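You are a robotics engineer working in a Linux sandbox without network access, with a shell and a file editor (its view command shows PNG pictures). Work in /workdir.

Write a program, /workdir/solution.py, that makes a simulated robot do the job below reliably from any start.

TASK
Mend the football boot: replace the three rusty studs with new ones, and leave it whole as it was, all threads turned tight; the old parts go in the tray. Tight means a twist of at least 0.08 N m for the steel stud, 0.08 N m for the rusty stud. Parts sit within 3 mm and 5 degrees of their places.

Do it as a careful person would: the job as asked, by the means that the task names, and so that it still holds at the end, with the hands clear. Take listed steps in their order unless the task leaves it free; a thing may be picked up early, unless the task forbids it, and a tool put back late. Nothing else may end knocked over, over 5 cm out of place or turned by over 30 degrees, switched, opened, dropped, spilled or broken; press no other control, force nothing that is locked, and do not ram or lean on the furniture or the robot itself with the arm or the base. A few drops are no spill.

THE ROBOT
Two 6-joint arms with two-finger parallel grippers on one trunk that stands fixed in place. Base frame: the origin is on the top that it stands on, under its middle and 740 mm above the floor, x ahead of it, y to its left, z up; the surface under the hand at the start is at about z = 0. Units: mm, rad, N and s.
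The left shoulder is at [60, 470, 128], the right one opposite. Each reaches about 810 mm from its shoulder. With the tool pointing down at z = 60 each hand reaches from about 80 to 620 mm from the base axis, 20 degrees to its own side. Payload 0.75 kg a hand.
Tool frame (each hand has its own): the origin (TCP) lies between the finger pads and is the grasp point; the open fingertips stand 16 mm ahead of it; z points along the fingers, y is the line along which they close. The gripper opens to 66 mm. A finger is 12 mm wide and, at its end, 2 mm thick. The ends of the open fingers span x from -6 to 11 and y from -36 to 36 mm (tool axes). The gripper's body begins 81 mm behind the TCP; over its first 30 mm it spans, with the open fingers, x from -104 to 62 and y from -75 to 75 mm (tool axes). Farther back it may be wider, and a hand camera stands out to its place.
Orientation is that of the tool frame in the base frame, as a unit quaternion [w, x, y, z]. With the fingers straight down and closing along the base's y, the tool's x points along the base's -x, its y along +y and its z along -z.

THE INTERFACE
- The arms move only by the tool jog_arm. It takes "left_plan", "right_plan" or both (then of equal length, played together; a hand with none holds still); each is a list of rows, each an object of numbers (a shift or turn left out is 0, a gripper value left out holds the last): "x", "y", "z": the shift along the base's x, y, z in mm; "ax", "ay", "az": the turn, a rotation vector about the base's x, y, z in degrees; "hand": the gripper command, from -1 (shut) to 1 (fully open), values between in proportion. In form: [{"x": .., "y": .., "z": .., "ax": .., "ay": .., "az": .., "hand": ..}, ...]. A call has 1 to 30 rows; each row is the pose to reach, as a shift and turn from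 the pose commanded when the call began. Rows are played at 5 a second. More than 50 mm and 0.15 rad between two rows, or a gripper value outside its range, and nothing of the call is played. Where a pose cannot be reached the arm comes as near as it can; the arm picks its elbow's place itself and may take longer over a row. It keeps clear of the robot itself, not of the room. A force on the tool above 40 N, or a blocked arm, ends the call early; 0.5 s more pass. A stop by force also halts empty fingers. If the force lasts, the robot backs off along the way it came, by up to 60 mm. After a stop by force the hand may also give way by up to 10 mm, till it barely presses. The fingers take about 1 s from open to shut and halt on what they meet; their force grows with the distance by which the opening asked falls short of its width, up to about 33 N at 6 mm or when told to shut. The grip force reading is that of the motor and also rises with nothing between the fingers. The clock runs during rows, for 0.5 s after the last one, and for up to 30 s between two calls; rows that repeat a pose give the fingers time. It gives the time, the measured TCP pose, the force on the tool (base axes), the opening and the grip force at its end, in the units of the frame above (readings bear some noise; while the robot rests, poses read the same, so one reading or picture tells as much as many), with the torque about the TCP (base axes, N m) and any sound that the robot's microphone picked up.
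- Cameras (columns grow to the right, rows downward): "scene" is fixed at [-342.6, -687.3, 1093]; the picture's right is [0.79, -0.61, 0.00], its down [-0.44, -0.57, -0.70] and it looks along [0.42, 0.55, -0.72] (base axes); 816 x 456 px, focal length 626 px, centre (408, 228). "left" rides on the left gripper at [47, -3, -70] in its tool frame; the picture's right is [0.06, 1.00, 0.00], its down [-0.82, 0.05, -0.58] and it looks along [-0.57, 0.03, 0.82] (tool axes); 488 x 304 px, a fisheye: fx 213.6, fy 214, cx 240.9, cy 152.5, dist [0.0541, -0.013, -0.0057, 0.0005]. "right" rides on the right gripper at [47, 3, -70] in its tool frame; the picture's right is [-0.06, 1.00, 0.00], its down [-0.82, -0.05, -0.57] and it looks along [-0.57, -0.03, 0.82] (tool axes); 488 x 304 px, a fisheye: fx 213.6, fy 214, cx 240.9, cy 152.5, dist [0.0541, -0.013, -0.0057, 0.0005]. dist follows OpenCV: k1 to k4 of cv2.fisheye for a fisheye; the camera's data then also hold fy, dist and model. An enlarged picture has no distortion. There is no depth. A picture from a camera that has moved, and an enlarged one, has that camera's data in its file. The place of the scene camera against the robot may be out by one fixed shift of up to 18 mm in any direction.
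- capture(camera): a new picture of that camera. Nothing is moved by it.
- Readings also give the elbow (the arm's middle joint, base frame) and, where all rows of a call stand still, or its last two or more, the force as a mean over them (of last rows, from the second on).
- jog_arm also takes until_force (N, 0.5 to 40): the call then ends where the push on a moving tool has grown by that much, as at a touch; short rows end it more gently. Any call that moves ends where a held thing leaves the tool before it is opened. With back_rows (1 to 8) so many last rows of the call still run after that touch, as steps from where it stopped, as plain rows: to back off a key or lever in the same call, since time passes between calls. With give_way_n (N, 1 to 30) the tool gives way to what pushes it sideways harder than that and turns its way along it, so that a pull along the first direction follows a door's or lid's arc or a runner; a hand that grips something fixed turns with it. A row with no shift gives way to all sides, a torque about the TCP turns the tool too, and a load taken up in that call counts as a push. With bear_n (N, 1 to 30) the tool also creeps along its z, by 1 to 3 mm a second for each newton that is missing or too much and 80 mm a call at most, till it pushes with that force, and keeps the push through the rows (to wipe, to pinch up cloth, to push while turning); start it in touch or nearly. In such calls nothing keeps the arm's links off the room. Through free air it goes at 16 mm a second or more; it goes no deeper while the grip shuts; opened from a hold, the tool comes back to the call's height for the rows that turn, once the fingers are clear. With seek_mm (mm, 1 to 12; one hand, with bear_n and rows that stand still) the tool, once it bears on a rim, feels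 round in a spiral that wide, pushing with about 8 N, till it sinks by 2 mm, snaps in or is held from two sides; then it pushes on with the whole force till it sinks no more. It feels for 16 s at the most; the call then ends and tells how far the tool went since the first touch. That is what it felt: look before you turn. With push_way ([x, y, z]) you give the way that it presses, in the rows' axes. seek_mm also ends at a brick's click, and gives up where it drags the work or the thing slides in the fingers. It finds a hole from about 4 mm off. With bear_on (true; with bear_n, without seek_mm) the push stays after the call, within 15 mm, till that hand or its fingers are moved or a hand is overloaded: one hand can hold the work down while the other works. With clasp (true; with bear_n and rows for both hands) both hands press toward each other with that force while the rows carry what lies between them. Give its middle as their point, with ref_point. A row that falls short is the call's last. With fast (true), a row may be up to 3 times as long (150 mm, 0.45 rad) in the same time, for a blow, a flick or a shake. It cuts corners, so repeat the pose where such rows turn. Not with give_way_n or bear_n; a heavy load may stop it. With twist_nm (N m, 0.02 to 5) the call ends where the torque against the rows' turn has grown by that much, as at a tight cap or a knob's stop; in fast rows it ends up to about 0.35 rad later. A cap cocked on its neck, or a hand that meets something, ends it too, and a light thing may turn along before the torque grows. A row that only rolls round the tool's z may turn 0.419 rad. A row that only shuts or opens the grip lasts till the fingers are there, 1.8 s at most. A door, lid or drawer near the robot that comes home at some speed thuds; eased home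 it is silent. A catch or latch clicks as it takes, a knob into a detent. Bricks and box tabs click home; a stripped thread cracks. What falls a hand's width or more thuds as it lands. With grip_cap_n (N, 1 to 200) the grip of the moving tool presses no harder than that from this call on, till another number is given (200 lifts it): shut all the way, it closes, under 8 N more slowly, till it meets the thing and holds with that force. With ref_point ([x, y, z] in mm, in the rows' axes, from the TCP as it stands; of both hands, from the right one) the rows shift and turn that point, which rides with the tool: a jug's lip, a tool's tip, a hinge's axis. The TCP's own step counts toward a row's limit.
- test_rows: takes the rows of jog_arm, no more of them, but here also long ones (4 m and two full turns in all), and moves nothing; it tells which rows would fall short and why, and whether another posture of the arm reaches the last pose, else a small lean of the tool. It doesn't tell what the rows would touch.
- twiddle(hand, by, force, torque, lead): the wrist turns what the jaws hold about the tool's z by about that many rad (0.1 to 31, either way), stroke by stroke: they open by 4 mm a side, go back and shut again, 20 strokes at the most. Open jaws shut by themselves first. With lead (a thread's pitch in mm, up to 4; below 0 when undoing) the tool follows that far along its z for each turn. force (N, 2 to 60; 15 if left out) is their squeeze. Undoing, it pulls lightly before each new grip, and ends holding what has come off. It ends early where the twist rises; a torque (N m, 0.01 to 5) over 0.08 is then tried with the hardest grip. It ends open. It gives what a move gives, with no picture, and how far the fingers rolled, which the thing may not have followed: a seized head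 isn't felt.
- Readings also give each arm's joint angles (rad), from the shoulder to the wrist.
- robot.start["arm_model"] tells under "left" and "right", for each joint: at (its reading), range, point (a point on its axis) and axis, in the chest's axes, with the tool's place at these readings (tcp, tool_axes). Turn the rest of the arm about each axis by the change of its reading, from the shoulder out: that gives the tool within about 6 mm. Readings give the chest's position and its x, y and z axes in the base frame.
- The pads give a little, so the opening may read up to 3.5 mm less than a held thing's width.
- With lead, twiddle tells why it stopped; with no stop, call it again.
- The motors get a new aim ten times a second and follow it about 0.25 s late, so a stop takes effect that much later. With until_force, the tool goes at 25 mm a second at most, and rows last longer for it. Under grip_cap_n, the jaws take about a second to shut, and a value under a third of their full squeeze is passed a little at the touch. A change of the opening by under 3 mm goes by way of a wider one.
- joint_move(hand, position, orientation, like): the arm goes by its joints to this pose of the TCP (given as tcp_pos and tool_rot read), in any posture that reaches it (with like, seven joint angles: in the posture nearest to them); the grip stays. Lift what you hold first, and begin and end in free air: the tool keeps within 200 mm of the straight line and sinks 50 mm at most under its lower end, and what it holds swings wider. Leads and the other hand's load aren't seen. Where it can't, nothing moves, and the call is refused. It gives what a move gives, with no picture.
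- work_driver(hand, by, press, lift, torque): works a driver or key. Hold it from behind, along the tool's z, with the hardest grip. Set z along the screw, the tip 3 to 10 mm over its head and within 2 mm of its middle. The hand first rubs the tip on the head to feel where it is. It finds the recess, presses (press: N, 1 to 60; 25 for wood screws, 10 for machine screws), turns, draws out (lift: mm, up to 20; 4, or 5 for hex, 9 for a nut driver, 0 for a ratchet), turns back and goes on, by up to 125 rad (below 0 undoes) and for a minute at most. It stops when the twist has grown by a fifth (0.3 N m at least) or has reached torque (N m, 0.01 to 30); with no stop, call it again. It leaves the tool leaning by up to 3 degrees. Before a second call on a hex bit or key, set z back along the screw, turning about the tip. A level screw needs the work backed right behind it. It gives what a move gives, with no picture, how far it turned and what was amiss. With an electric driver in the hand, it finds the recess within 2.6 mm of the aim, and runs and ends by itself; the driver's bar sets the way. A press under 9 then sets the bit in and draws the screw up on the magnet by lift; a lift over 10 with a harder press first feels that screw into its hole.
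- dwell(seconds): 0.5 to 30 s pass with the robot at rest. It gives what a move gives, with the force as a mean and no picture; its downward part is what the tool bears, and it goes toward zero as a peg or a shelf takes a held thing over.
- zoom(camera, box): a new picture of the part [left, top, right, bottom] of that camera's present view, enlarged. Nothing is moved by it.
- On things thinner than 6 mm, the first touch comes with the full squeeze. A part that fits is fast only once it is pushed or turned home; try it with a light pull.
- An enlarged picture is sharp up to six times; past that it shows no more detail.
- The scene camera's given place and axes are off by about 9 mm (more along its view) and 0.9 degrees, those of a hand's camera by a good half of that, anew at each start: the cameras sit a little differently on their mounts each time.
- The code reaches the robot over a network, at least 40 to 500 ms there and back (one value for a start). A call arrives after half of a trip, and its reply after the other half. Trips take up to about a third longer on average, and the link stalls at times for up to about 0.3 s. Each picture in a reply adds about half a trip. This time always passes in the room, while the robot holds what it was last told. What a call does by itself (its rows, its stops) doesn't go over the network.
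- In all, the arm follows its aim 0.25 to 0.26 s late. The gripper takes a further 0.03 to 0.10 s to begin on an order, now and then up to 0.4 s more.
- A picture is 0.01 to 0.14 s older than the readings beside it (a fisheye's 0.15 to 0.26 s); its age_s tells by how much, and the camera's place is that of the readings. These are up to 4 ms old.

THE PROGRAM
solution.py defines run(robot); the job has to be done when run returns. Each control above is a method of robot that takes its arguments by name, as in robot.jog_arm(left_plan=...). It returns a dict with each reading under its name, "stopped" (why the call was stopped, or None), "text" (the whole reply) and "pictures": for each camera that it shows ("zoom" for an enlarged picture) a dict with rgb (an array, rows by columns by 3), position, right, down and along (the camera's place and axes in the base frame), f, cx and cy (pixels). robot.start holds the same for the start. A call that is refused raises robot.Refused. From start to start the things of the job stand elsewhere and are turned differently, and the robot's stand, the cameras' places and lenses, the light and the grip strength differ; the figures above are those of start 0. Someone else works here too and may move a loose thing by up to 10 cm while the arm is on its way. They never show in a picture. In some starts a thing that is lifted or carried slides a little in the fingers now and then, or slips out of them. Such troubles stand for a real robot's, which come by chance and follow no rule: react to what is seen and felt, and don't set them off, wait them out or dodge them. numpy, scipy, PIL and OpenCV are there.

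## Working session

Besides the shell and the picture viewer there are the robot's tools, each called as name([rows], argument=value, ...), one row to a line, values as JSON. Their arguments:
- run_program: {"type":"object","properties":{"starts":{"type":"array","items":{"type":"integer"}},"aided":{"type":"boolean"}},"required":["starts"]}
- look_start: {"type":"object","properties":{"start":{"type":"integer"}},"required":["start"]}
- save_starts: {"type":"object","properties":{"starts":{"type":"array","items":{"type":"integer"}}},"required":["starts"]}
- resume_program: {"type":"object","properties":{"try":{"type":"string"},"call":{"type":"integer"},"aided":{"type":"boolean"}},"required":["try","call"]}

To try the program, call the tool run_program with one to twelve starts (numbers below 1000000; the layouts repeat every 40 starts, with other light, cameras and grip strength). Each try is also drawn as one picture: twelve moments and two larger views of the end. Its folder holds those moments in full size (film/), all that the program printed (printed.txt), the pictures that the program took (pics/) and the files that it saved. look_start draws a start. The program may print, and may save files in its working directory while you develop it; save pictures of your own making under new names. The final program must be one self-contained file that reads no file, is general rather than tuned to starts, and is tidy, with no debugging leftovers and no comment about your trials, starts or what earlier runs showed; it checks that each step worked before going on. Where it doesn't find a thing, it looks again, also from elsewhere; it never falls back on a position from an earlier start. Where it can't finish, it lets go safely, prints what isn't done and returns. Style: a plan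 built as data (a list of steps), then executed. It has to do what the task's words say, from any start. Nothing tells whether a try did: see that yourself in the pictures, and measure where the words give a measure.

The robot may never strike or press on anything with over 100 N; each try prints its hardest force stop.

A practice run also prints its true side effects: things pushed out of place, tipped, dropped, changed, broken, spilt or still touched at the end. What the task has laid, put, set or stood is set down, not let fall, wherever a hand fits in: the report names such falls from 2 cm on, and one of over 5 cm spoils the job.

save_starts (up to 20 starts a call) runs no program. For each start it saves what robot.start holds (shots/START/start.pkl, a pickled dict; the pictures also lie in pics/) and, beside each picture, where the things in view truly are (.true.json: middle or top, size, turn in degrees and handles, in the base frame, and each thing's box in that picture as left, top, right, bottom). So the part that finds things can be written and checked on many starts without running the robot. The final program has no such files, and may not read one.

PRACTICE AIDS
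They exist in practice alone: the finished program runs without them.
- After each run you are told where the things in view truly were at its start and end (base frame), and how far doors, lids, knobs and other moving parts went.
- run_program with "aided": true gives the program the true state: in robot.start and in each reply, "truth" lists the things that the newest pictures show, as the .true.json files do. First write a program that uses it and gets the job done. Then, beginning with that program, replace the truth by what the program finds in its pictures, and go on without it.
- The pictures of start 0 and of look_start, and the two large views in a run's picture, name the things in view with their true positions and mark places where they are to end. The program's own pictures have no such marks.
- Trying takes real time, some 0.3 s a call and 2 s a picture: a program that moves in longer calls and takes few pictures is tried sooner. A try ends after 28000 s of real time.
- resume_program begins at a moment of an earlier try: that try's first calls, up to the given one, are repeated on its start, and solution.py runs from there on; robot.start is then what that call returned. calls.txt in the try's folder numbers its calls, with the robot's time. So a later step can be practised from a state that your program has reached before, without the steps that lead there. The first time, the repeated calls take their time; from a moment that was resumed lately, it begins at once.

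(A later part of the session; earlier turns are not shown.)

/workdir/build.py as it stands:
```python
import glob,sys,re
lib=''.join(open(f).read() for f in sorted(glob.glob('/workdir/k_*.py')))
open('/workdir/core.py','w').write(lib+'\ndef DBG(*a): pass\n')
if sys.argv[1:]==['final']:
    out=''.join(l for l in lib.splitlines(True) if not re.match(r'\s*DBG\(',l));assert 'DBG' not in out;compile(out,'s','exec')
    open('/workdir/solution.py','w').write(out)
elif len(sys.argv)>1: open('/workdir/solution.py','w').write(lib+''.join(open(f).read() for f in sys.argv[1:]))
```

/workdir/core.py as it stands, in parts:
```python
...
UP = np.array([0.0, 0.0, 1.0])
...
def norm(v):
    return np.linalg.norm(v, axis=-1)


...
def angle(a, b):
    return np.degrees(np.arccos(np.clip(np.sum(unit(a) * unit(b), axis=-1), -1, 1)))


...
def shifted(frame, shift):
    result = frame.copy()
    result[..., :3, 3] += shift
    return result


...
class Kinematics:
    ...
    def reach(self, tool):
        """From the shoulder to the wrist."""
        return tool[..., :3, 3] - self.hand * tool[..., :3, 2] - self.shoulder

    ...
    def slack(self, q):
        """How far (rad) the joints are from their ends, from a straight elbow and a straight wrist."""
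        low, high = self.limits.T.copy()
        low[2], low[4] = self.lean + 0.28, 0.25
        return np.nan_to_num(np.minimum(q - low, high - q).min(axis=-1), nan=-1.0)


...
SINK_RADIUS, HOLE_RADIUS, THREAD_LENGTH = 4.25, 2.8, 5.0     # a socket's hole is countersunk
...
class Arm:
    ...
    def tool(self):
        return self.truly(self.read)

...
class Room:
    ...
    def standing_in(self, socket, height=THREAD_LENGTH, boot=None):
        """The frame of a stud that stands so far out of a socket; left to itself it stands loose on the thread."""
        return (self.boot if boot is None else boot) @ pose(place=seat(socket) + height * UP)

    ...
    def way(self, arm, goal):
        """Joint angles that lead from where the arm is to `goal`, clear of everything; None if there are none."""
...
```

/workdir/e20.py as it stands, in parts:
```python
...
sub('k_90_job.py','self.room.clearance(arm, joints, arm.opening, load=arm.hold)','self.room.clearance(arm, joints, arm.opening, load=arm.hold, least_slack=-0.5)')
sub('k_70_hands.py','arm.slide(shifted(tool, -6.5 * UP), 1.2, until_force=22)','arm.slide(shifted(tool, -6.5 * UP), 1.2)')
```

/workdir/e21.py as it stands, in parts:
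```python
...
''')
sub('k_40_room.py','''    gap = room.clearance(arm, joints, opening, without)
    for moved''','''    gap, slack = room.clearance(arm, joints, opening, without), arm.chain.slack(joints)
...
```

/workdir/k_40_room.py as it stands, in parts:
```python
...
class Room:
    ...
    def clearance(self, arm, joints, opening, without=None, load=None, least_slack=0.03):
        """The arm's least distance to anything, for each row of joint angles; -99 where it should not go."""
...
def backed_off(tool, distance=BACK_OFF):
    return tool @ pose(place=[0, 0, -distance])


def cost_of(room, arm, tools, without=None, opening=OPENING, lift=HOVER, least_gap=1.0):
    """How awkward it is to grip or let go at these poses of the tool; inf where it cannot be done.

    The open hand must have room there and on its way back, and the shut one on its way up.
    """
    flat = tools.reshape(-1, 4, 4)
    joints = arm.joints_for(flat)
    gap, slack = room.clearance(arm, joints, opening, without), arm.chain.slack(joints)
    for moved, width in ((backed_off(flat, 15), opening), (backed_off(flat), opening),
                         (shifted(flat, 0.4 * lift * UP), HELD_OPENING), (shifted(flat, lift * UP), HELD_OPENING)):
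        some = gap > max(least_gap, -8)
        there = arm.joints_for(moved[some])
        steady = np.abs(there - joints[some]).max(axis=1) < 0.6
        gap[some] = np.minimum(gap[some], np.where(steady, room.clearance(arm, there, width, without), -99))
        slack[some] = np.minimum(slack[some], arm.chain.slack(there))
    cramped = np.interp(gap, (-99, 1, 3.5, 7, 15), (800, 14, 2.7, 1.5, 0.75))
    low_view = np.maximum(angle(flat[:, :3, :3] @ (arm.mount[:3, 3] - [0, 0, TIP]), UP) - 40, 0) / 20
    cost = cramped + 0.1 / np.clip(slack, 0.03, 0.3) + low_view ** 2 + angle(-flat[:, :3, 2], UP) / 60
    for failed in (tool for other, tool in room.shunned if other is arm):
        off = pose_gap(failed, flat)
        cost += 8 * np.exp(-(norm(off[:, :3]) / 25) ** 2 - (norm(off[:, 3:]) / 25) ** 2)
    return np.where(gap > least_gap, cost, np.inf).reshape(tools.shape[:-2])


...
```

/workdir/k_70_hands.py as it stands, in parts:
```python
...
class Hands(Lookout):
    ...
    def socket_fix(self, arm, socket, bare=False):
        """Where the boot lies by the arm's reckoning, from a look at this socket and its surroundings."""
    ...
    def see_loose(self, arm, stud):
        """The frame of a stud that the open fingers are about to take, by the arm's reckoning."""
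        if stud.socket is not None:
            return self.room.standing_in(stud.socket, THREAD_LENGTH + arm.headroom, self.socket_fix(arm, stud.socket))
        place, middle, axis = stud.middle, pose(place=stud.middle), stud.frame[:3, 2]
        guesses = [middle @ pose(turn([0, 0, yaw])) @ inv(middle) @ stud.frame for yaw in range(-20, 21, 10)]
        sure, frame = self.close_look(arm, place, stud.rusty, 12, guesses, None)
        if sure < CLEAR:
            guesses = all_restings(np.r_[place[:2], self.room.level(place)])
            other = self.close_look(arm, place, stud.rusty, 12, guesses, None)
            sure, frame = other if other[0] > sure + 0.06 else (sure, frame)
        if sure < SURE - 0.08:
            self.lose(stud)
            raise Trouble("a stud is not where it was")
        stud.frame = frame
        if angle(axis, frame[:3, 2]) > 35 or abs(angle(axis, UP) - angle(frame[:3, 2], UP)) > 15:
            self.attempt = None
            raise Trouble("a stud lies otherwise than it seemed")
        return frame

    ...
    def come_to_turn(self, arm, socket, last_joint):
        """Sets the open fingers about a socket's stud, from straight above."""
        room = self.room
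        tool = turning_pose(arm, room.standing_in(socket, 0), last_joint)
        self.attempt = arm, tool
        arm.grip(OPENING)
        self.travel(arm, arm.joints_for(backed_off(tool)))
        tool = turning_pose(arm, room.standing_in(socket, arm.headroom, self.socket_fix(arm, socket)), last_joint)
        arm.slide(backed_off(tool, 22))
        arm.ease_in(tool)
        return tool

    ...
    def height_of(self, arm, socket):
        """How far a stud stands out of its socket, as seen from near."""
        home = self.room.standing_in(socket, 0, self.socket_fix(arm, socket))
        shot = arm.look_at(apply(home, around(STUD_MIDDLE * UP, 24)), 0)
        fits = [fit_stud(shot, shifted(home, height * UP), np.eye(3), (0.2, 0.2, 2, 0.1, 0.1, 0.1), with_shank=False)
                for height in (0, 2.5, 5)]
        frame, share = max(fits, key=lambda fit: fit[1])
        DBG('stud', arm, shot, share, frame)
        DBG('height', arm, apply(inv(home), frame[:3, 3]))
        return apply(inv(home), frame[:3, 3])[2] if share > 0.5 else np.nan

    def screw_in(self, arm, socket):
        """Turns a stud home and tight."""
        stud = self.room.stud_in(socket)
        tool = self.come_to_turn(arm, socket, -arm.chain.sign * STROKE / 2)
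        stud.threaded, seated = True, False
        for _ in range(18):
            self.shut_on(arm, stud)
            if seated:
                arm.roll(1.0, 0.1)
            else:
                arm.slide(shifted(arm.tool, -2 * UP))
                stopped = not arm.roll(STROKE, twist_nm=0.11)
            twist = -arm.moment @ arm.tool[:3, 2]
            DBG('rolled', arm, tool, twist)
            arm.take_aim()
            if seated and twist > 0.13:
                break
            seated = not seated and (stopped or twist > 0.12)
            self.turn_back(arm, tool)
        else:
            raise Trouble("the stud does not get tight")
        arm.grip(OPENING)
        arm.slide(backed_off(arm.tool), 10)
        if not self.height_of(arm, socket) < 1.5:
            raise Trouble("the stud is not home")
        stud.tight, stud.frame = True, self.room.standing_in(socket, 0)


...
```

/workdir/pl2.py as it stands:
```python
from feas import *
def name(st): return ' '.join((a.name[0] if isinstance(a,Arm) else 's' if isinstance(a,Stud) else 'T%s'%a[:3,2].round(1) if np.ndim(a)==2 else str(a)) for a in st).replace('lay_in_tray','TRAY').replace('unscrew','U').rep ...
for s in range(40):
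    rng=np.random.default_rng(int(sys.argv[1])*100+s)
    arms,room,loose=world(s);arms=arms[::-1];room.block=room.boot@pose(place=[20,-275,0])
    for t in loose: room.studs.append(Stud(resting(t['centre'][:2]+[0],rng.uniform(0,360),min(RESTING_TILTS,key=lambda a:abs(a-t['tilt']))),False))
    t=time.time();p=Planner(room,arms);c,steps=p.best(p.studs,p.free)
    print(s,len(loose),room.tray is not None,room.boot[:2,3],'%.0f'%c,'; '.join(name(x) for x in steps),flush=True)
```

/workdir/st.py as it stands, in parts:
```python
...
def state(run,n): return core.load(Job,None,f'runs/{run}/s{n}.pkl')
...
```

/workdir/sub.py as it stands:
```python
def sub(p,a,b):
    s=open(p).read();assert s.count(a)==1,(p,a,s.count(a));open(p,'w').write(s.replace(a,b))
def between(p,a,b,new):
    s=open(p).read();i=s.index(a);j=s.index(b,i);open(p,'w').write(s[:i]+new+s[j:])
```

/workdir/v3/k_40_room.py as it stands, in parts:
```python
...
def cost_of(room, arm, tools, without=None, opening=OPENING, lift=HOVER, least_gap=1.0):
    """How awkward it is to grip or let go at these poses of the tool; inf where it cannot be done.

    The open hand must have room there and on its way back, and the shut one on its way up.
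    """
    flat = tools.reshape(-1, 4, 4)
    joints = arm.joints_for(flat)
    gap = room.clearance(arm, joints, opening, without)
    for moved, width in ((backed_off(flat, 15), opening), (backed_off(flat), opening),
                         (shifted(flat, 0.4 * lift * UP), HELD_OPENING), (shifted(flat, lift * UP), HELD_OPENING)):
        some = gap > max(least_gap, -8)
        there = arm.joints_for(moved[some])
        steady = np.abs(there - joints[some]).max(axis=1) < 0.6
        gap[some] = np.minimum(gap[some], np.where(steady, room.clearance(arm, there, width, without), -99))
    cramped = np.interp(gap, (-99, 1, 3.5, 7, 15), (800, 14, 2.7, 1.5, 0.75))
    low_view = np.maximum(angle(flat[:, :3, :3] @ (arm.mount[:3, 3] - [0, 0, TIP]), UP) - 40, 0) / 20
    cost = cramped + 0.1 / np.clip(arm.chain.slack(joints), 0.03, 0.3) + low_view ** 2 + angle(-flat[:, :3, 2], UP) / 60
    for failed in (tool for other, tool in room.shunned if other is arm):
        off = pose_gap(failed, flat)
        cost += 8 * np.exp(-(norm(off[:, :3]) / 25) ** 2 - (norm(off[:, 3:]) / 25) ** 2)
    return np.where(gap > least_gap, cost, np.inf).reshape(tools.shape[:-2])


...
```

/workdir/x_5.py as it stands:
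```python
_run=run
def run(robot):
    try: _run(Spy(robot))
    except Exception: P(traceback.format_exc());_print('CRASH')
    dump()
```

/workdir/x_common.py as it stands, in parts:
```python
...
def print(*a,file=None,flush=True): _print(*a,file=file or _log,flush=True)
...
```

```bash
cd /workdir && cat > e22.py <<'EOF'
from sub import *
sub('k_70_hands.py','''            return self.room.standing_in(stud.socket, THREAD_LENGTH + arm.headroom, self.socket_fix(arm, stud.socket))
''','''            boot = self.socket_fix(arm, stud.socket)
            return self.room.standing_in(stud.socket, THREAD_LENGTH + 1 + arm.headroom, boot)
''')
sub('k_70_hands.py','''        home = self.room.standing_in(socket, 0, self.socket_fix(arm, socket))
        shot''','''        self.socket_fix(arm, socket)
        home = self.room.standing_in(socket, 0)
        shot''')
sub('k_70_hands.py','self.height_of(arm, socket) < 1.5','self.height_of(arm, socket) < 2.2')
EOF
python3 e22.py && python3 build.py && cat > t43.py <<'EOF'
from st import *
import time
np.set_printoptions(precision=2)
for n in (255,265,269,271,280):
    b=state('047_start347',n);room=b.room;arm=b.arms[1]
    for a in b.arms: a.chain.longest=a.chain.upper+a.chain.fore
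    print(n,arm.joints,arm.chain.slack(arm.joints),arm.tool[:3,3]);t=time.time();print(room.way(arm,arm.parked),time.time()-t)
EOF
python3 t43.py; (python3 pl2.py 0 > b30.txt); paste -d'\n' b15.txt b30.txt | cut -c1-250 | awk 'NR%2==1{a=$0;c=$6} NR%2==0{ if (a!=$0) {print a; print $0; print ""}}' | cut -c1-200
```

```text
255 [ 1.35  0.88  0.31 -0.33  1.57 -2.35] -0.16714342930680687 [ 252.47 -125.35  206.58]
[[ 1.35  0.88  0.31 -0.33  1.57 -2.35]
 [-0.   -0.38  1.64 -0.    1.88 -0.  ]] 0.01584482192993164
265 [ 1.35  0.92  0.22 -0.33  1.62 -2.37] -0.2581434293068069 [ 252.05 -124.65  212.41]
[[ 1.35  0.92  0.22 -0.33  1.62 -2.37]
 [-0.   -0.38  1.64 -0.    1.88 -0.  ]] 0.014953851699829102
269 [ 1.35  0.92  0.21 -0.33  1.62 -2.37] -0.2611434293068069 [ 252.15 -124.62  213.4 ]
[[ 1.35  0.92  0.21 -0.33  1.62 -2.37]
 [-0.   -0.38  1.64 -0.    1.88 -0.  ]] 0.014677286148071289
271 [ 1.35  0.92  0.21 -0.33  1.62 -2.37] -0.2651434293068069 [ 252.22 -124.68  214.08]
[[ 1.35  0.92  0.21 -0.33  1.62 -2.37]
 [-0.   -0.38  1.64 -0.    1.88 -0.  ]] 0.014870643615722656
280 [ 1.35  0.92  0.2  -0.33  1.62 -2.38] -0.27414342930680685 [ 252.48 -124.75  216.9 ]
[[ 1.35  0.92  0.2  -0.33  1.62 -2.38]
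 [-0.   -0.38  1.64 -0.    1.88 -0.  ]] 0.01467752456665039
1 3 True [240. -35.] 4061 U r 2; in r 2; pick l s 10; TRAY l; U r 1; in r 2; pick l s 10; TRAY l; U l 5; TRAY l; pick r s 0; in r 2; S r 2
1 3 True [240. -35.] 4062 U r 2; in r 2; pick l s -20; TRAY l; U r 1; in r 2; pick l s -20; TRAY l; U l 5; TRAY l; pick r s 0; in r 2; S r 2

2 3 True [240.  15.] 74 U l 2; TRAY l; U r 1; in r 2; pick l s 0; TRAY l; U l 5; TRAY l; pick r s 0; in r 2; S l 2; pick r s -10; in r 1; S r 1; pick l s 0; in l 5; S l 5
2 3 True [240.  15.] 75 U l 2; TRAY l; U r 1; in r 2; pick l s -10; TRAY l; U l 5; TRAY l; pick r s -10; in r 1; S r 1; pick r s 0; in r 2; S r 2; pick l s 0; in l 5; S l 5

3 3 True [290.  15.] 66 U r 1; TRAY r; U r 2; TRAY r; U l 5; TRAY l; pick r s 0; in r 1; S r 1; pick l s -30; in l 5; S l 5; pick r s 0; in r 2; S r 2
3 3 True [290.  15.] 66 U r 1; TRAY r; U l 5; TRAY l; U r 2; TRAY r; pick r s 0; in r 1; S r 1; pick l s -30; in l 5; S l 5; pick r s 0; in r 2; S r 2

4 3 True [190.  15.] 74 U l 2; TRAY l; U r 1; in r 2; pick l s 0; TRAY l; U l 5; TRAY l; pick r s 0; in r 1; S r 1; pick r s 0; in r 2; S l 2; pick l s -10; in l 5; S l 5
4 3 True [190.  15.] 75 U l 2; TRAY l; U r 1; in r 2; pick l s 0; TRAY l; U l 5; TRAY l; pick r s 0; in r 1; S r 1; pick r s 0; in r 2; S l 2; pick r s -20; in r 5; S l 5

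6 3 True [240. -35.] 85 U r 2; in r 2; pick l s 10; TRAY l; U r 1; in r 2; pick l s 10; TRAY l; U l 5; TRAY l; pick r s -10; in r 1; S r 1; pick l s -20; in l 5; S l 5; pick r s 0; in r 2; S r 2
6 3 True [240. -35.] 85 U l 5; TRAY l; U r 2; in r 2; pick l s -20; TRAY l; U r 1; in r 2; pick l s -20; TRAY l; pick r s -10; in r 1; S r 1; pick l s -20; in l 5; S l 5; pick r s 0; in r 2; S r 2

7 3 True [290. -85.] 85 U l 5; TRAY l; U r 2; in r 2; pick l s -30; TRAY l; U r 1; in r 2; pick l s -30; TRAY l; pick r s 0; in r 1; S r 1; pick r s 0; in r 2; S r 2; pick r s -10; in r 5; S l 5
7 3 True [290. -85.] 86 U r 2; in r 2; pick l s -30; TRAY l; U r 1; in r 2; pick l s -30; TRAY l; U l 5; TRAY l; pick r s 0; in r 1; S r 1; pick r s 0; in r 2; S r 2; pick r s -10; in r 5; S l 5

9 3 True [240. -35.] 85 U r 2; in r 2; pick l s 10; TRAY l; U r 1; in r 2; pick l s 10; TRAY l; U l 5; TRAY l; pick r s 0; in r 1; S r 1; pick r s 0; in r 2; S r 2; pick r s -38; in r 5; S l 5
9 3 True [240. -35.] 72 U r 1; TRAY r; U r 2; TRAY r; U l 5; TRAY l; pick r s 0; in r 2; S r 2; pick r s 0; in r 1; S r 1; pick r s -38; in r 5; S l 5

11 3 True [290.  65.] 78 U r 1; in r 1; pick l s -10; TRAY l; U l 2; TRAY l; U l 5; TRAY l; pick r s 0; in r 1; S r 1; pick r s -68; in r 5; S l 5; pick r s -10; in r 2; S l 2
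11 3 True [290.  65.] 79 U r 1; in r 1; pick l s -20; TRAY l; U l 2; TRAY l; U l 5; TRAY l; pick r s 0; in r 1; S r 1; pick r s -68; in r 5; S l 5; pick r s -10; in r 2; S l 2

12 3 True [290.  15.] 86 U r 2; in r 2; pick l s -10; TRAY l; U r 1; in r 2; pick l s -10; TRAY l; U l 5; TRAY l; pick r s -38; in r 1; S r 1; pick r s 0; in r 2; S r 2; pick l s -10; in l 5; S l 5
12 3 True [290.  15.] 77 U l 5; TRAY l; U l 2; TRAY l; U r 1; in r 2; pick l s -10; TRAY l; pick r s -38; in r 1; S r 1; pick r s 0; in r 2; S r 2; pick l s -10; in l 5; S l 5

13 3 True [240. -35.] 2074 U r 2; in r 2; pick l s 10; TRAY l; U r 1; in r 2; pick l s 10; TRAY l; U l 5; TRAY l; pick r s 0; in r 1; S r 1; pick r s -20; in r 2; S r 2
13 3 True [240. -35.] 2061 U r 1; TRAY r; U r 2; TRAY r; U l 5; TRAY l; pick r s 0; in r 1; S r 1; pick r s -20; in r 2; S r 2

14 3 True [290.  15.] 85 U r 2; in r 2; pick l s -10; TRAY l; U r 1; in r 2; pick l s -10; TRAY l; U l 5; TRAY l; pick r s -30; in r 5; S l 5; pick r s 0; in r 1; S r 1; pick r s 0; in r 2; S r 2
14 3 True [290.  15.] 76 U l 2; TRAY l; U r 1; in r 2; pick l s -10; TRAY l; U l 5; TRAY l; pick r s -30; in r 5; S l 5; pick r s 0; in r 1; S r 1; pick r s 0; in r 2; S r 2

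15 2 True [290.  15.] 3062 U r 2; in r 2; pick l s -10; TRAY l; U r 1; in r 2; pick l s -10; TRAY l; U l 5; TRAY l; pick r s -20; in r 2; S r 2
15 2 True [290.  15.] 3054 U l 2; TRAY l; U r 1; in r 2; pick l s -10; TRAY l; U l 5; TRAY l; pick r s -20; in r 2; S r 2

16 3 True [240.  65.] 76 U l 5; TRAY l; U l 2; TRAY l; U r 1; in r 2; pick l s 0; TRAY l; pick r s -38; in r 5; S l 5; pick r s 0; in r 1; S r 1; pick r s 0; in r 2; S r 2
16 3 True [240.  65.] 69 U l 1; TRAY l; U l 2; TRAY l; U l 5; TRAY l; pick r s -38; in r 5; S l 5; pick r s 0; in r 1; S r 1; pick r s 0; in r 2; S l 2

17 2 True [290.  15.] 1081 U r 2; in r 2; pick l s -10; TRAY l; U r 1; in r 2; pick l s -10; TRAY l; U l 5; TRAY l; pick r s 0; in r 1; S r 1; pick r s 60; in r 2; S r 2
17 2 True [290.  15.] 1073 U l 2; TRAY l; U r 1; in r 2; pick l s -10; TRAY l; U l 5; TRAY l; pick r s 0; in r 1; S r 1; pick r s 60; in r 2; S r 2

18 3 True [290. -85.] 86 U r 2; in r 2; pick l s -30; TRAY l; U r 1; in r 2; pick l s -30; TRAY l; U l 5; TRAY l; pick r s 10; in r 5; S l 5; pick l s -30; in l 2; S r 2; pick r s 0; in r 1; S r 1
18 3 True [290. -85.] 88 U r 2; in r 2; pick l s -30; TRAY l; U r 1; in r 2; pick l s -30; TRAY l; U l 5; TRAY l; pick r s 10; in r 1; S r 1; pick r s -30; in r 5; S l 5; pick r s 0; in r 2; S r 2

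19 3 True [190.  65.] 2054 U l 1; TRAY l; U l 2; TRAY l; U l 5; TRAY l; pick r s 0; in r 1; S l 1; pick r s 0; in r 2; S r 2
19 3 True [190.  65.] 2054 U l 1; TRAY l; U l 2; TRAY l; U l 5; TRAY l; pick r s 0; in r 1; S r 1; pick r s 0; in r 2; S r 2

22 3 True [240.  65.] 2065 U l 2; TRAY l; U r 1; in r 2; pick l s 0; TRAY l; U l 5; TRAY l; pick r s 0; in r 1; S r 1; pick r s -38; in r 2; S r 2
22 3 True [240.  65.] 2057 U l 1; TRAY l; U l 2; TRAY l; U l 5; TRAY l; pick l s 0; in l 5; S l 5; pick r s -38; in r 1; S r 1

24 3 True [240. -35.] 84 U r 2; in r 2; pick l s 10; TRAY l; U r 1; in r 2; pick l s 10; TRAY l; U l 5; TRAY l; pick r s 0; in r 1; S r 1; pick r s 0; in r 2; S r 2; pick r s -20; in r 5; S l 5
24 3 True [240. -35.] 85 U l 5; TRAY l; U r 2; in r 2; pick l s -20; TRAY l; U r 1; in r 2; pick l s -20; TRAY l; pick r s 0; in r 1; S r 1; pick r s 0; in r 2; S r 2; pick r s -20; in r 5; S l 5

25 3 True [190. 115.] 67 U l 1; TRAY l; U l 2; TRAY l; U l 5; TRAY l; pick r s 0; in r 1; S r 1; pick r s -10; in r 2; S l 2; pick l s -38; in l 5; S l 5
25 3 True [190. 115.] 67 U l 1; TRAY l; U l 2; TRAY l; U l 5; TRAY l; pick r s 0; in r 1; S l 1; pick l s -10; in l 2; S l 2; pick l s -38; in l 5; S l 5

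26 3 True [290. 115.] 2054 U l 1; TRAY l; U l 2; TRAY l; U l 5; TRAY l; pick l s 0; in l 5; S l 5; pick r s -10; in r 1; S l 1
26 3 True [290. 115.] 2055 U l 1; TRAY l; U l 2; TRAY l; U l 5; TRAY l; pick l s 0; in l 5; S l 5; pick r s -20; in r 2; S l 2

27 3 True [290. -85.] 2073 U r 2; in r 2; pick l s -30; TRAY l; U r 1; in r 2; pick l s -30; TRAY l; U l 5; TRAY l; pick r s 0; in r 2; S r 2; pick r s 0; in r 1; S r 1
27 3 True [290. -85.] 2074 U r 2; in r 2; pick l s -30; TRAY l; U r 1; in r 2; pick l s -30; TRAY l; U l 5; TRAY l; pick r s 0; in r 2; S r 2; pick r s 0; in r 1; S r 1

29 3 True [190.  15.] 89 U l 5; TRAY l; U l 2; TRAY l; U r 1; in r 2; pick l s 0; TRAY l; pick r s 0; in r 2; S l 2; pick l s -20; in l 5; S l 5; pick r s -78; in r 1; S r 1
29 3 True [190.  15.] 89 U l 5; TRAY l; U l 2; TRAY l; U r 1; in r 2; pick l s 0; TRAY l; pick l s -20; in l 5; S l 5; pick r s 0; in r 2; S l 2; pick r s -78; in r 1; S r 1

31 3 True [240.  65.] 88 U l 2; TRAY l; U l 5; TRAY l; U r 1; in r 2; pick l s 0; TRAY l; pick r s 0; in r 1; S r 1; pick r s -45; in r 2; S r 2; pick l s -10; in l 5; S l 5
31 3 True [240.  65.] 82 U l 2; TRAY l; U l 5; TRAY l; U l 1; TRAY l; pick r s 0; in r 1; S r 1; pick r s -45; in r 2; S l 2; pick l s -10; in l 5; S l 5

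32 3 True [290.  65.] 110 U r 1; TRAY r; U l 5; TRAY l; U l 2; TRAY l; pick r s -20; in r 2; S l 2; pick r s 90; in r 1; S r 1; pick l s -20; in l 5; S l 5
32 3 True [290.  65.] 110 U r 1; TRAY r; U l 5; TRAY l; U l 2; TRAY l; pick r s -20; in r 2; S l 2; pick r s 90; in r 1; S r 1; pick l s -30; in l 5; S l 5

33 3 True [290. -35.] 74 U r 1; TRAY r; U l 5; TRAY l; U r 2; TRAY r; pick r s -10; in r 1; S r 1; pick r s -20; in r 5; S l 5; pick r s 0; in r 2; S r 2
33 3 True [290. -35.] 71 U r 1; TRAY r; U r 2; TRAY r; U l 5; TRAY l; pick r s 0; in r 2; S r 2; pick r s -10; in r 1; S r 1; pick l s -20; in l 5; S l 5

34 3 True [290.  65.] 70 U r 1; TRAY r; U l 2; TRAY l; U l 5; TRAY l; pick l s -38; in l 5; S l 5; pick r s -10; in r 2; S l 2; pick r s 0; in r 1; S r 1
34 3 True [290.  65.] 69 U r 1; TRAY r; U l 2; TRAY l; U l 5; TRAY l; pick l s -38; in l 5; S l 5; pick r s -10; in r 2; S l 2; pick r s 0; in r 1; S r 1

35 3 True [240.  15.] 68 U r 1; TRAY r; U l 2; TRAY l; U l 5; TRAY l; pick r s -30; in r 5; S l 5; pick r s 0; in r 2; S l 2; pick r s -10; in r 1; S r 1
35 3 True [240.  15.] 68 U r 1; TRAY r; U l 5; TRAY l; U r 2; TRAY r; pick r s -30; in r 5; S l 5; pick r s 0; in r 2; S r 2; pick r s -10; in r 1; S r 1

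37 3 True [240.  65.] 77 U l 5; TRAY l; U l 2; TRAY l; U r 1; in r 2; pick l s 0; TRAY l; pick r s -30; in r 2; S r 2; pick r s -38; in r 5; S l 5; pick r s 0; in r 1; S r 1
37 3 True [240.  65.] 69 U l 1; TRAY l; U l 2; TRAY l; U l 5; TRAY l; pick r s -38; in r 2; S l 2; pick l s -30; in l 5; S l 5; pick r s 0; in r 1; S r 1

38 3 True [290.  15.] 85 U r 2; in r 2; pick l s -10; TRAY l; U r 1; in r 2; pick l s -10; TRAY l; U l 5; TRAY l; pick r s -30; in r 5; S l 5; pick r s 0; in r 1; S r 1; pick r s 0; in r 2; S r 2
38 3 True [290.  15.] 76 U l 2; TRAY l; U r 1; in r 2; pick l s -10; TRAY l; U l 5; TRAY l; pick l s -30; in l 5; S l 5; pick r s 0; in r 1; S r 1; pick r s 0; in r 2; S r 2

39 3 True [290. -35.] 69 U r 1; TRAY r; U r 2; TRAY r; U l 5; TRAY l; pick l s -10; in l 5; S l 5; pick r s 0; in r 1; S r 1; pick r s 0; in r 2; S r 2
39 3 True [290. -35.] 71 U r 1; TRAY r; U r 2; TRAY r; U l 5; TRAY l; pick r s -10; in r 1; S r 1; pick r s 0; in r 2; S r 2; pick r s -20; in r 5; S l 5
```

```bash
cd /workdir && cat > e23.py <<'EOF'
from sub import *
sub('k_40_room.py','''    gap, slack = room.clearance(arm, joints, opening, without), arm.chain.slack(joints)
''','''    gap = room.clearance(arm, joints, opening, without)
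''')
sub('k_40_room.py','''        slack[some] = np.minimum(slack[some], arm.chain.slack(there))
''','')
sub('k_40_room.py','''    cost = cramped + 0.1 / np.clip(slack, 0.03, 0.3) + low_view ** 2 + angle(-flat[:, :3, 2], UP) / 60
''','''    farthest = norm(arm.chain.reach(np.array([backed_off(flat), shifted(flat, lift * UP)]))).max(axis=0)
    stretched = np.interp(arm.chain.longest - farthest, (-10, 8, 22), (20, 8, 0))
    cost = cramped + stretched + 0.1 / np.clip(arm.chain.slack(joints), 0.03, 0.3)
    cost += low_view ** 2 + angle(-flat[:, :3, 2], UP) / 60
''')
EOF
python3 e23.py && python3 build.py && (python3 pl2.py 0 > b30.txt); paste -d'\n' b15.txt b30.txt | cut -c1-250 | awk 'NR%2==1{a=$0;n=gsub(/ in /," in ",a)} NR%2==0{m=gsub(/ in /," in ",$0); if (n!=m) {print a; print $0; print ""}}' | cut -c1-200; grep -E "^(7|18|27|26) " b30.txt
```

```text
34 3 True [290.  65.] 70 U r 1; TRAY r; U l 2; TRAY l; U l 5; TRAY l; pick l s -38; in l 5; S l 5; pick r s -10; in r 2; S l 2; pick r s 0; in r 1; S r 1
34 3 True [290.  65.] 80 U r 1; in r 1; pick l s -20; TRAY l; U l 2; TRAY l; U l 5; TRAY l; pick l s -38; in l 5; S l 5; pick r s -10; in r 1; S r 1; pick r s -10; in r 2; S l 2

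7 3 True [290. -85.] 102 U r 2; in r 2; pick l s -38; TRAY l; U r 1; in r 2; pick l s -38; TRAY l; U l 5; TRAY l; pick r s 0; in r 1; S r 1; pick r s 0; in r 2; S r 2; pick r s -10; in r 5; S l 5
18 3 True [290. -85.] 104 U r 2; in r 2; pick l s -30; TRAY l; U r 1; in r 2; pick l s -30; TRAY l; U l 5; TRAY l; pick r s 0; in r 1; S r 1; pick r s 10; in r 2; S r 2; pick r s -30; in r 5; S l 5
26 3 True [290. 115.] 2060 U l 2; TRAY l; U l 5; TRAY l; U l 1; TRAY l; pick l s 0; in l 5; S l 5; pick r s -20; in r 2; S l 2
27 3 True [290. -85.] 2082 U r 2; in r 2; pick l s -38; TRAY l; U r 1; in r 2; pick l s -38; TRAY l; U l 5; TRAY l; pick r s 0; in r 2; S r 2; pick r s 0; in r 1; S r 1
```

```bash
cd /workdir && python3 build.py x_dbg.py x_5.py
```

```text
(no output)
```

run_program(starts=[347,418,407,426,434,411], aided=true)

```text
start 347: the program ran to its end; ended at 1251 s after 686 calls; force stops 1, the hardest at 40 N; side effects: none; picture: runs/048_start347/film.png
truly, at the start (base frame, mm): steel stud middle [269.0, 10.0, 164.0], turned -90.0 degrees; steel stud middle [225.0, -394.0, 13.0], turned 62.0 degrees; steel stud middle [394.0, -238.0, 13.0], turned 143.0 degrees; steel stud middle [318.0, -125.0, 164.0], turned -90.0 degrees; steel stud middle [268.0, -180.0, 164.0], turned -90.0 degrees; steel stud middle [428.0, -312.0, 10.0], turned -32.0 degrees; rusty stud middle [311.0, 10.0, 164.0], turned -90.0 degrees; rusty stud middle [263.0, -125.0, 164.0], turned -90.0 degrees; rusty stud middle [317.0, -180.0, 164.0], turned -90.0 degrees; scrap tray top [402.0, 207.0, 4.0], turned -95.0 degrees; leaflet middle [562.0, -293.0, 133.0], turned -80.0 degrees; tray middle [402.0, 207.0, 14.0], turned -95.0 degrees
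truly, at the end (base frame, mm): steel stud middle [269.0, 10.0, 164.0], turned -90.0 degrees; steel stud middle [317.0, -180.0, 164.0], turned 51.0 degrees; steel stud middle [311.0, 10.0, 164.0], turned 92.0 degrees; steel stud middle [318.0, -125.0, 164.0], turned -90.0 degrees; steel stud middle [268.0, -180.0, 164.0], turned -90.0 degrees; steel stud middle [263.0, -125.0, 164.0], turned 40.0 degrees; rusty stud middle [407.0, 241.0, 17.0], turned -12.0 degrees; rusty stud middle [402.0, 208.0, 15.0], turned 25.0 degrees; rusty stud middle [400.0, 174.0, 15.0], turned -127.0 degrees; scrap tray top [402.0, 206.0, 4.0], turned -96.0 degrees; leaflet middle [562.0, -293.0, 133.0], turned -80.0 degrees; tray middle [402.0, 206.0, 14.0], turned -96.0 degrees
Done: the new studs are tight, the old ones in the tray

start 418: the program ran to its end; ended at 953 s after 637 calls; force stops 0; side effects: none; picture: runs/048_start418/film.png
truly, at the start (base frame, mm): steel stud middle [269.0, 10.0, 164.0], turned -90.0 degrees; steel stud middle [228.0, -363.0, 13.0], turned -16.0 degrees; steel stud middle [219.0, -15.0, 13.0], turned 41.0 degrees; steel stud middle [318.0, -125.0, 164.0], turned -90.0 degrees; steel stud middle [268.0, -180.0, 164.0], turned -90.0 degrees; steel stud middle [170.0, -225.0, 13.0], turned -167.0 degrees; rusty stud middle [311.0, 10.0, 164.0], turned -90.0 degrees; rusty stud middle [263.0, -125.0, 164.0], turned -90.0 degrees; rusty stud middle [317.0, -180.0, 164.0], turned -90.0 degrees; scrap tray top [357.0, 160.0, 4.0], turned -64.0 degrees; leaflet middle [530.0, -321.0, 133.0], turned -104.0 degrees; tray middle [357.0, 160.0, 14.0], turned -64.0 degrees
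truly, at the end (base frame, mm): steel stud middle [269.0, 10.0, 164.0], turned -90.0 degrees; steel stud middle [317.0, -180.0, 164.0], turned 77.0 degrees; steel stud middle [311.0, 10.0, 164.0], turned 17.0 degrees; steel stud middle [318.0, -125.0, 164.0], turned -90.0 degrees; steel stud middle [268.0, -180.0, 164.0], turned -90.0 degrees; steel stud middle [263.0, -125.0, 164.0], turned -91.0 degrees; rusty stud middle [341.0, 192.0, 17.0], turned 7.0 degrees; rusty stud middle [367.0, 170.0, 14.0], turned 110.0 degrees; rusty stud middle [339.0, 131.0, 14.0], turned 117.0 degrees; scrap tray top [357.0, 160.0, 4.0], turned -64.0 degrees; leaflet middle [530.0, -321.0, 133.0], turned -104.0 degrees; tray middle [357.0, 160.0, 14.0], turned -64.0 degrees
Done: the new studs are tight, the old ones in the tray

start 407: the program ran to its end; ended at 1038 s after 663 calls; force stops 0; side effects: none; picture: runs/048_start407/film.png
truly, at the start (base frame, mm): steel stud middle [269.0, 10.0, 164.0], turned -90.0 degrees; steel stud middle [309.0, -484.0, 13.0], turned -106.0 degrees; steel stud middle [189.0, -207.0, 13.0], turned -94.0 degrees; steel stud middle [318.0, -125.0, 164.0], turned -90.0 degrees; steel stud middle [268.0, -180.0, 164.0], turned -90.0 degrees; steel stud middle [227.0, -330.0, 13.0], turned 95.0 degrees; rusty stud middle [311.0, 10.0, 164.0], turned -90.0 degrees; rusty stud middle [263.0, -125.0, 164.0], turned -90.0 degrees; rusty stud middle [317.0, -180.0, 164.0], turned -90.0 degrees; scrap tray top [354.0, 213.0, 4.0], turned -96.0 degrees; leaflet middle [506.0, -341.0, 133.0], turned -90.0 degrees; tray middle [354.0, 213.0, 14.0], turned -96.0 degrees
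truly, at the end (base frame, mm): steel stud middle [269.0, 10.0, 164.0], turned -90.0 degrees; steel stud middle [263.0, -125.0, 164.0], turned 24.0 degrees; steel stud middle [317.0, -180.0, 164.0], turned -6.0 degrees; steel stud middle [318.0, -125.0, 164.0], turned -90.0 degrees; steel stud middle [268.0, -180.0, 164.0], turned -90.0 degrees; steel stud middle [311.0, 10.0, 164.0], turned 168.0 degrees; rusty stud middle [350.0, 182.0, 17.0], turned 153.0 degrees; rusty stud middle [343.0, 209.0, 14.0], turned 107.0 degrees; rusty stud middle [385.0, 238.0, 14.0], turned -90.0 degrees; scrap tray top [353.0, 214.0, 4.0], turned -96.0 degrees; leaflet middle [506.0, -341.0, 133.0], turned -90.0 degrees; tray middle [353.0, 214.0, 14.0], turned -96.0 degrees
Done: the new studs are tight, the old ones in the tray

start 426: the program ran to its end; ended at 1078 s after 607 calls; force stops 0; side effects: none; picture: runs/048_start426/film.png
truly, at the start (base frame, mm): steel stud middle [269.0, 210.0, 164.0], turned -90.0 degrees; steel stud middle [413.0, 111.0, 13.0], turned -178.0 degrees; steel stud middle [352.0, -57.0, 13.0], turned -29.0 degrees; steel stud middle [318.0, 75.0, 164.0], turned -90.0 degrees; steel stud middle [268.0, 20.0, 164.0], turned -90.0 degrees; steel stud middle [282.0, -72.0, 13.0], turned 145.0 degrees; rusty stud middle [311.0, 210.0, 164.0], turned -90.0 degrees; rusty stud middle [263.0, 75.0, 164.0], turned -90.0 degrees; rusty stud middle [317.0, 20.0, 164.0], turned -90.0 degrees; scrap tray top [314.0, 324.0, 4.0], turned -12.0 degrees; tray middle [314.0, 324.0, 14.0], turned -12.0 degrees
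truly, at the end (base frame, mm): steel stud middle [269.0, 210.0, 164.0], turned -90.0 degrees; steel stud middle [263.0, 75.0, 164.0], turned -156.0 degrees; steel stud middle [317.0, 20.0, 164.0], turned -31.0 degrees; steel stud middle [318.0, 75.0, 164.0], turned -90.0 degrees; steel stud middle [268.0, 20.0, 164.0], turned -90.0 degrees; steel stud middle [311.0, 210.0, 164.0], turned -42.0 degrees; rusty stud middle [316.0, 322.0, 17.0], turned -39.0 degrees; rusty stud middle [282.0, 330.0, 17.0], turned 68.0 degrees; rusty stud middle [348.0, 317.0, 17.0], turned -114.0 degrees; scrap tray top [315.0, 324.0, 4.0], turned -12.0 degrees; tray middle [315.0, 324.0, 14.0], turned -12.0 degrees
Done: the new studs are tight, the old ones in the tray

start 434: the program ran to its end; ended at 928 s after 621 calls; force stops 1, the hardest at 40 N; side effects: none; picture: runs/048_start434/film.png
truly, at the start (base frame, mm): steel stud middle [269.0, 160.0, 164.0], turned -90.0 degrees; steel stud middle [211.0, -303.0, 13.0], turned 59.0 degrees; steel stud middle [318.0, 25.0, 164.0], turned -90.0 degrees; steel stud middle [268.0, -30.0, 164.0], turned -90.0 degrees; steel stud middle [178.0, -164.0, 13.0], turned 128.0 degrees; rusty stud middle [311.0, 160.0, 164.0], turned -90.0 degrees; rusty stud middle [263.0, 25.0, 164.0], turned -90.0 degrees; rusty stud middle [317.0, -30.0, 164.0], turned -90.0 degrees; scrap tray top [166.0, 236.0, 4.0], turned -121.0 degrees; tray middle [166.0, 236.0, 14.0], turned -121.0 degrees; leaflet middle [513.0, -214.0, 133.0], turned -98.0 degrees
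truly, at the end (base frame, mm): steel stud middle [269.0, 160.0, 164.0], turned -90.0 degrees; steel stud middle [311.0, 160.0, 164.0], turned -146.0 degrees; steel stud middle [263.0, 25.0, 164.0], turned -67.0 degrees; steel stud middle [318.0, 25.0, 164.0], turned -90.0 degrees; steel stud middle [268.0, -30.0, 164.0], turned -90.0 degrees; steel stud middle [317.0, -30.0, 164.0], turned 91.0 degrees; rusty stud middle [150.0, 207.0, 17.0], turned 122.0 degrees; rusty stud middle [167.0, 235.0, 17.0], turned -177.0 degrees; rusty stud middle [190.0, 272.0, 14.0], turned 149.0 degrees; scrap tray top [166.0, 235.0, 4.0], turned -121.0 degrees; leaflet middle [513.0, -214.0, 133.0], turned -98.0 degrees; tray middle [166.0, 235.0, 14.0], turned -121.0 degrees
Done: the new studs are tight, the old ones in the tray

start 411: the program ran to its end; ended at 1130 s after 658 calls; force stops 0; side effects: none; picture: runs/048_start411/film.png
truly, at the start (base frame, mm): steel stud middle [269.0, 160.0, 164.0], turned -90.0 degrees; steel stud middle [194.0, -318.0, 13.0], turned -176.0 degrees; steel stud middle [217.0, -255.0, 9.0], turned -87.0 degrees; steel stud middle [318.0, 25.0, 164.0], turned -90.0 degrees; steel stud middle [268.0, -30.0, 164.0], turned -90.0 degrees; steel stud middle [380.0, -108.0, 13.0], turned 179.0 degrees; rusty stud middle [311.0, 160.0, 164.0], turned -90.0 degrees; rusty stud middle [263.0, 25.0, 164.0], turned -90.0 degrees; rusty stud middle [317.0, -30.0, 164.0], turned -90.0 degrees; scrap tray top [310.0, 314.0, 4.0], turned -126.0 degrees; tray middle [310.0, 314.0, 14.0], turned -126.0 degrees; leaflet middle [579.0, -120.0, 133.0], turned -85.0 degrees
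truly, at the end (base frame, mm): steel stud middle [269.0, 160.0, 164.0], turned -90.0 degrees; steel stud middle [263.0, 25.0, 164.0], turned -162.0 degrees; steel stud middle [317.0, -30.0, 164.0], turned -126.0 degrees; steel stud middle [318.0, 25.0, 164.0], turned -90.0 degrees; steel stud middle [268.0, -30.0, 164.0], turned -90.0 degrees; steel stud middle [311.0, 160.0, 164.0], turned 110.0 degrees; rusty stud middle [296.0, 286.0, 14.0], turned -137.0 degrees; rusty stud middle [328.0, 343.0, 17.0], turned -45.0 degrees; rusty stud middle [326.0, 304.0, 14.0], turned 27.0 degrees; scrap tray top [309.0, 314.0, 4.0], turned -126.0 degrees; tray middle [309.0, 314.0, 14.0], turned -126.0 degrees
Planning anew: a stud is not where it was
Planning anew: a stud lies otherwise than it seemed
Done: the new studs are tight, the old ones in the tray
```

```bash
cd /workdir; for d in runs/048_start*; do echo $d; grep -e TROUBLE -e '   !' -e aside -e ' height ' $d/log.txt | cut -c1-200; done; grep -e ===== runs/048_start347/log.txt | cut -c1-100
```

```text
runs/048_start347
310 t611 l aside [ 0.1 -0.2  4.8]
   ! 396 jog_arm stopped in row 5 (right hand): the force on the tool passed its limit at 40 N (the readings are from after the stop); the commanded pose is now the measured one []
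467 t872 r height [ 0.  -0.2  0.1]
569 t1046 l height [-0.1 -0.2  0.3]
674 t1225 r height [ 0.1 -0.2  0.6]
runs/048_start407
456 t719 l height [-0.1 -0.2  0.4]
555 t873 r height [ 0.1 -0.   0.2]
651 t1015 r height [ 0.1 -0.   0.6]
runs/048_start411
313 t544 r TROUBLE a stud is not where it was
411 t716 l height [ 0.  -0.2  0.9]
517 t873 r height [0.  0.1 0.6]
523 t909 r TROUBLE a stud lies otherwise than it seemed
647 t1114 l height [-0.1 -0.2  0.7]
runs/048_start418
433 t674 l height [-0.1 -0.1  0.2]
532 t808 r height [-0.  -0.   0.9]
625 t931 r height [ 0.  -0.1  0. ]
runs/048_start426
179 t365 l aside [-0.1  1.   4. ]
391 t730 l height [ 0.  -0.1  0.5]
489 t886 l height [-0.1 -0.2  0.6]
597 t1057 l height [-0.1 -0.1  0. ]
runs/048_start434
   ! 202 jog_arm stopped in row 6 (right hand): the force on the tool passed its limit at 40 N (the readings are from after the stop); the commanded pose is now the measured one []
407 t626 r height [0.2 0.1 0.8]
512 t776 l height [-0.  -0.1  0.5]
611 t911 l height [ 0.1 -0.3  0.5]
===== 0 t0 r step ready
===== 10 t12 r step find_boot
===== 14 t22 r step learn_arms
===== 42 t86 r step survey
===== 68 t134 r step drag r [ 423. -314.   10.] T[-0.  0. -1.] [-10.6  17.    0.    0.    0.   43. ]
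===== 91 t202 r step unscrew r 2
===== 134 t301 r step put_in r 2
===== 155 t331 r step pick l [ 260. -129.  169.] -38
===== 171 t357 r step lay_in_tray l
===== 190 t387 r step unscrew r 1
===== 231 t478 r step put_in r 2
===== 248 t502 r step pick l [ 260. -129.  169.] -38
===== 266 t529 r step lay_in_tray l
===== 286 t556 r step unscrew l 5
===== 338 t665 r step lay_in_tray l
===== 360 t692 r step pick r [ 219. -392.   13.] 0
===== 382 t728 r step put_in r 1
===== 403 t755 r step screw_in r 1
===== 467 t872 r step pick r [ 391. -239.   13.] -10
===== 481 t895 r step put_in r 5
===== 497 t916 r step screw_in l 5
===== 569 t1046 r step pick r [ 408. -299.    9.] -78
===== 589 t1077 r step put_in r 2
===== 610 t1110 r step screw_in r 2
===== 674 t1225 r step recount_tray
===== 683 t1239 r step back_out
===== 684 t1247 r step park r
===== 685 t1248 r step park l
```

View /workdir/runs/048_start347/film.png

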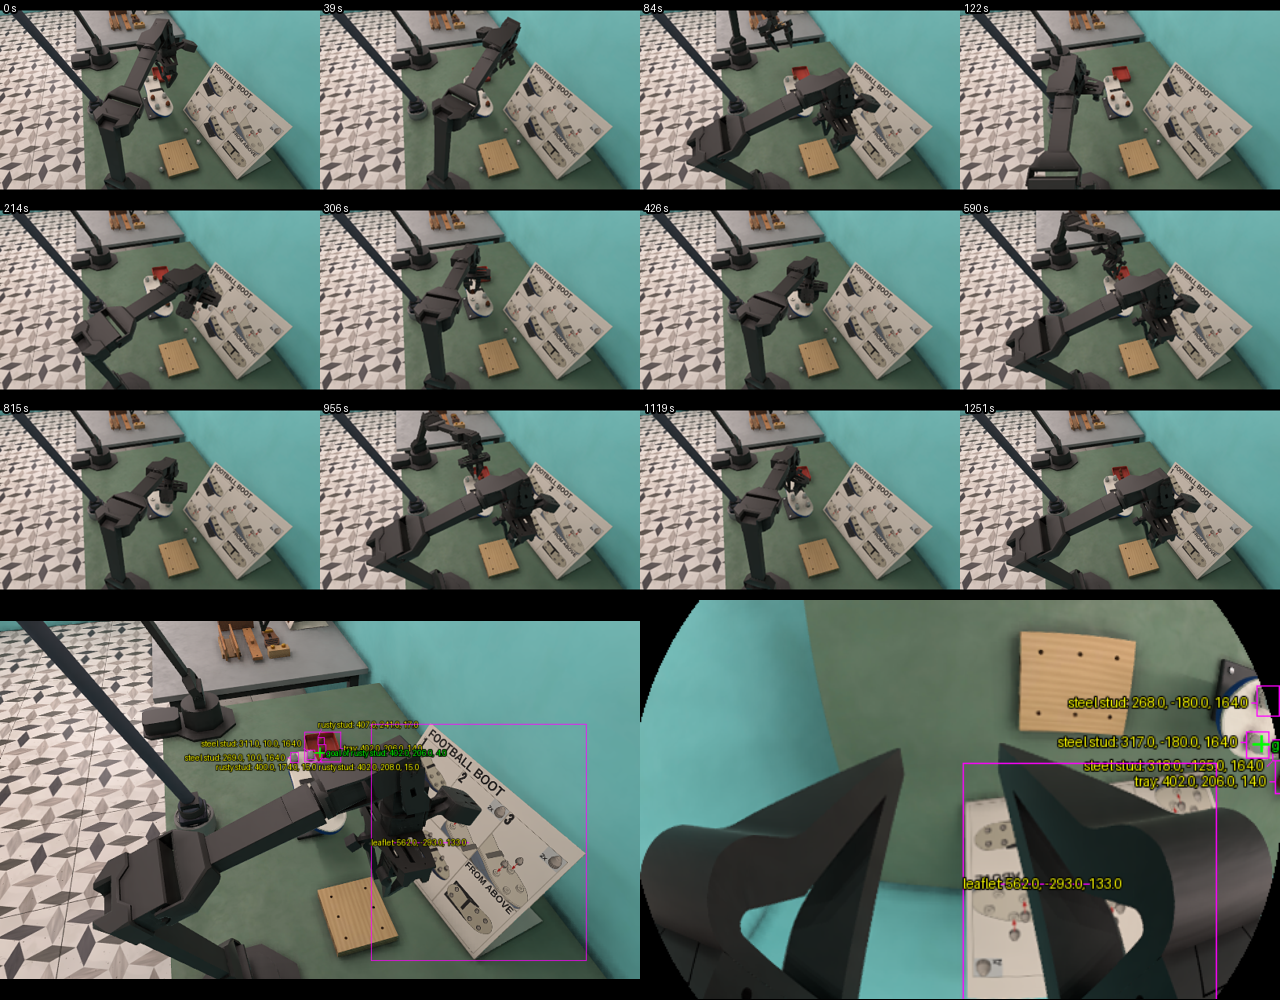

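```bash
cd /workdir && python3 build.py final && python3 lint.py && wc -l solution.py && grep -n -e DBG -e "open(" -e truth -e "import " solution.py; cp solution.py final_a.py
```

```text
once []
attrs never read set()
undefined set()
2200 lines; long: 0
2200 solution.py
2:import copy
3:import functools
4:import itertools
6:import cv2
7:import numpy as np
8:from scipy.cluster.vq import kmeans
9:from scipy.interpolate import CubicSpline
10:from scipy.optimize import least_squares
11:from scipy.sparse.csgraph import shortest_path
12:from scipy.spatial.transform import Rotation
```

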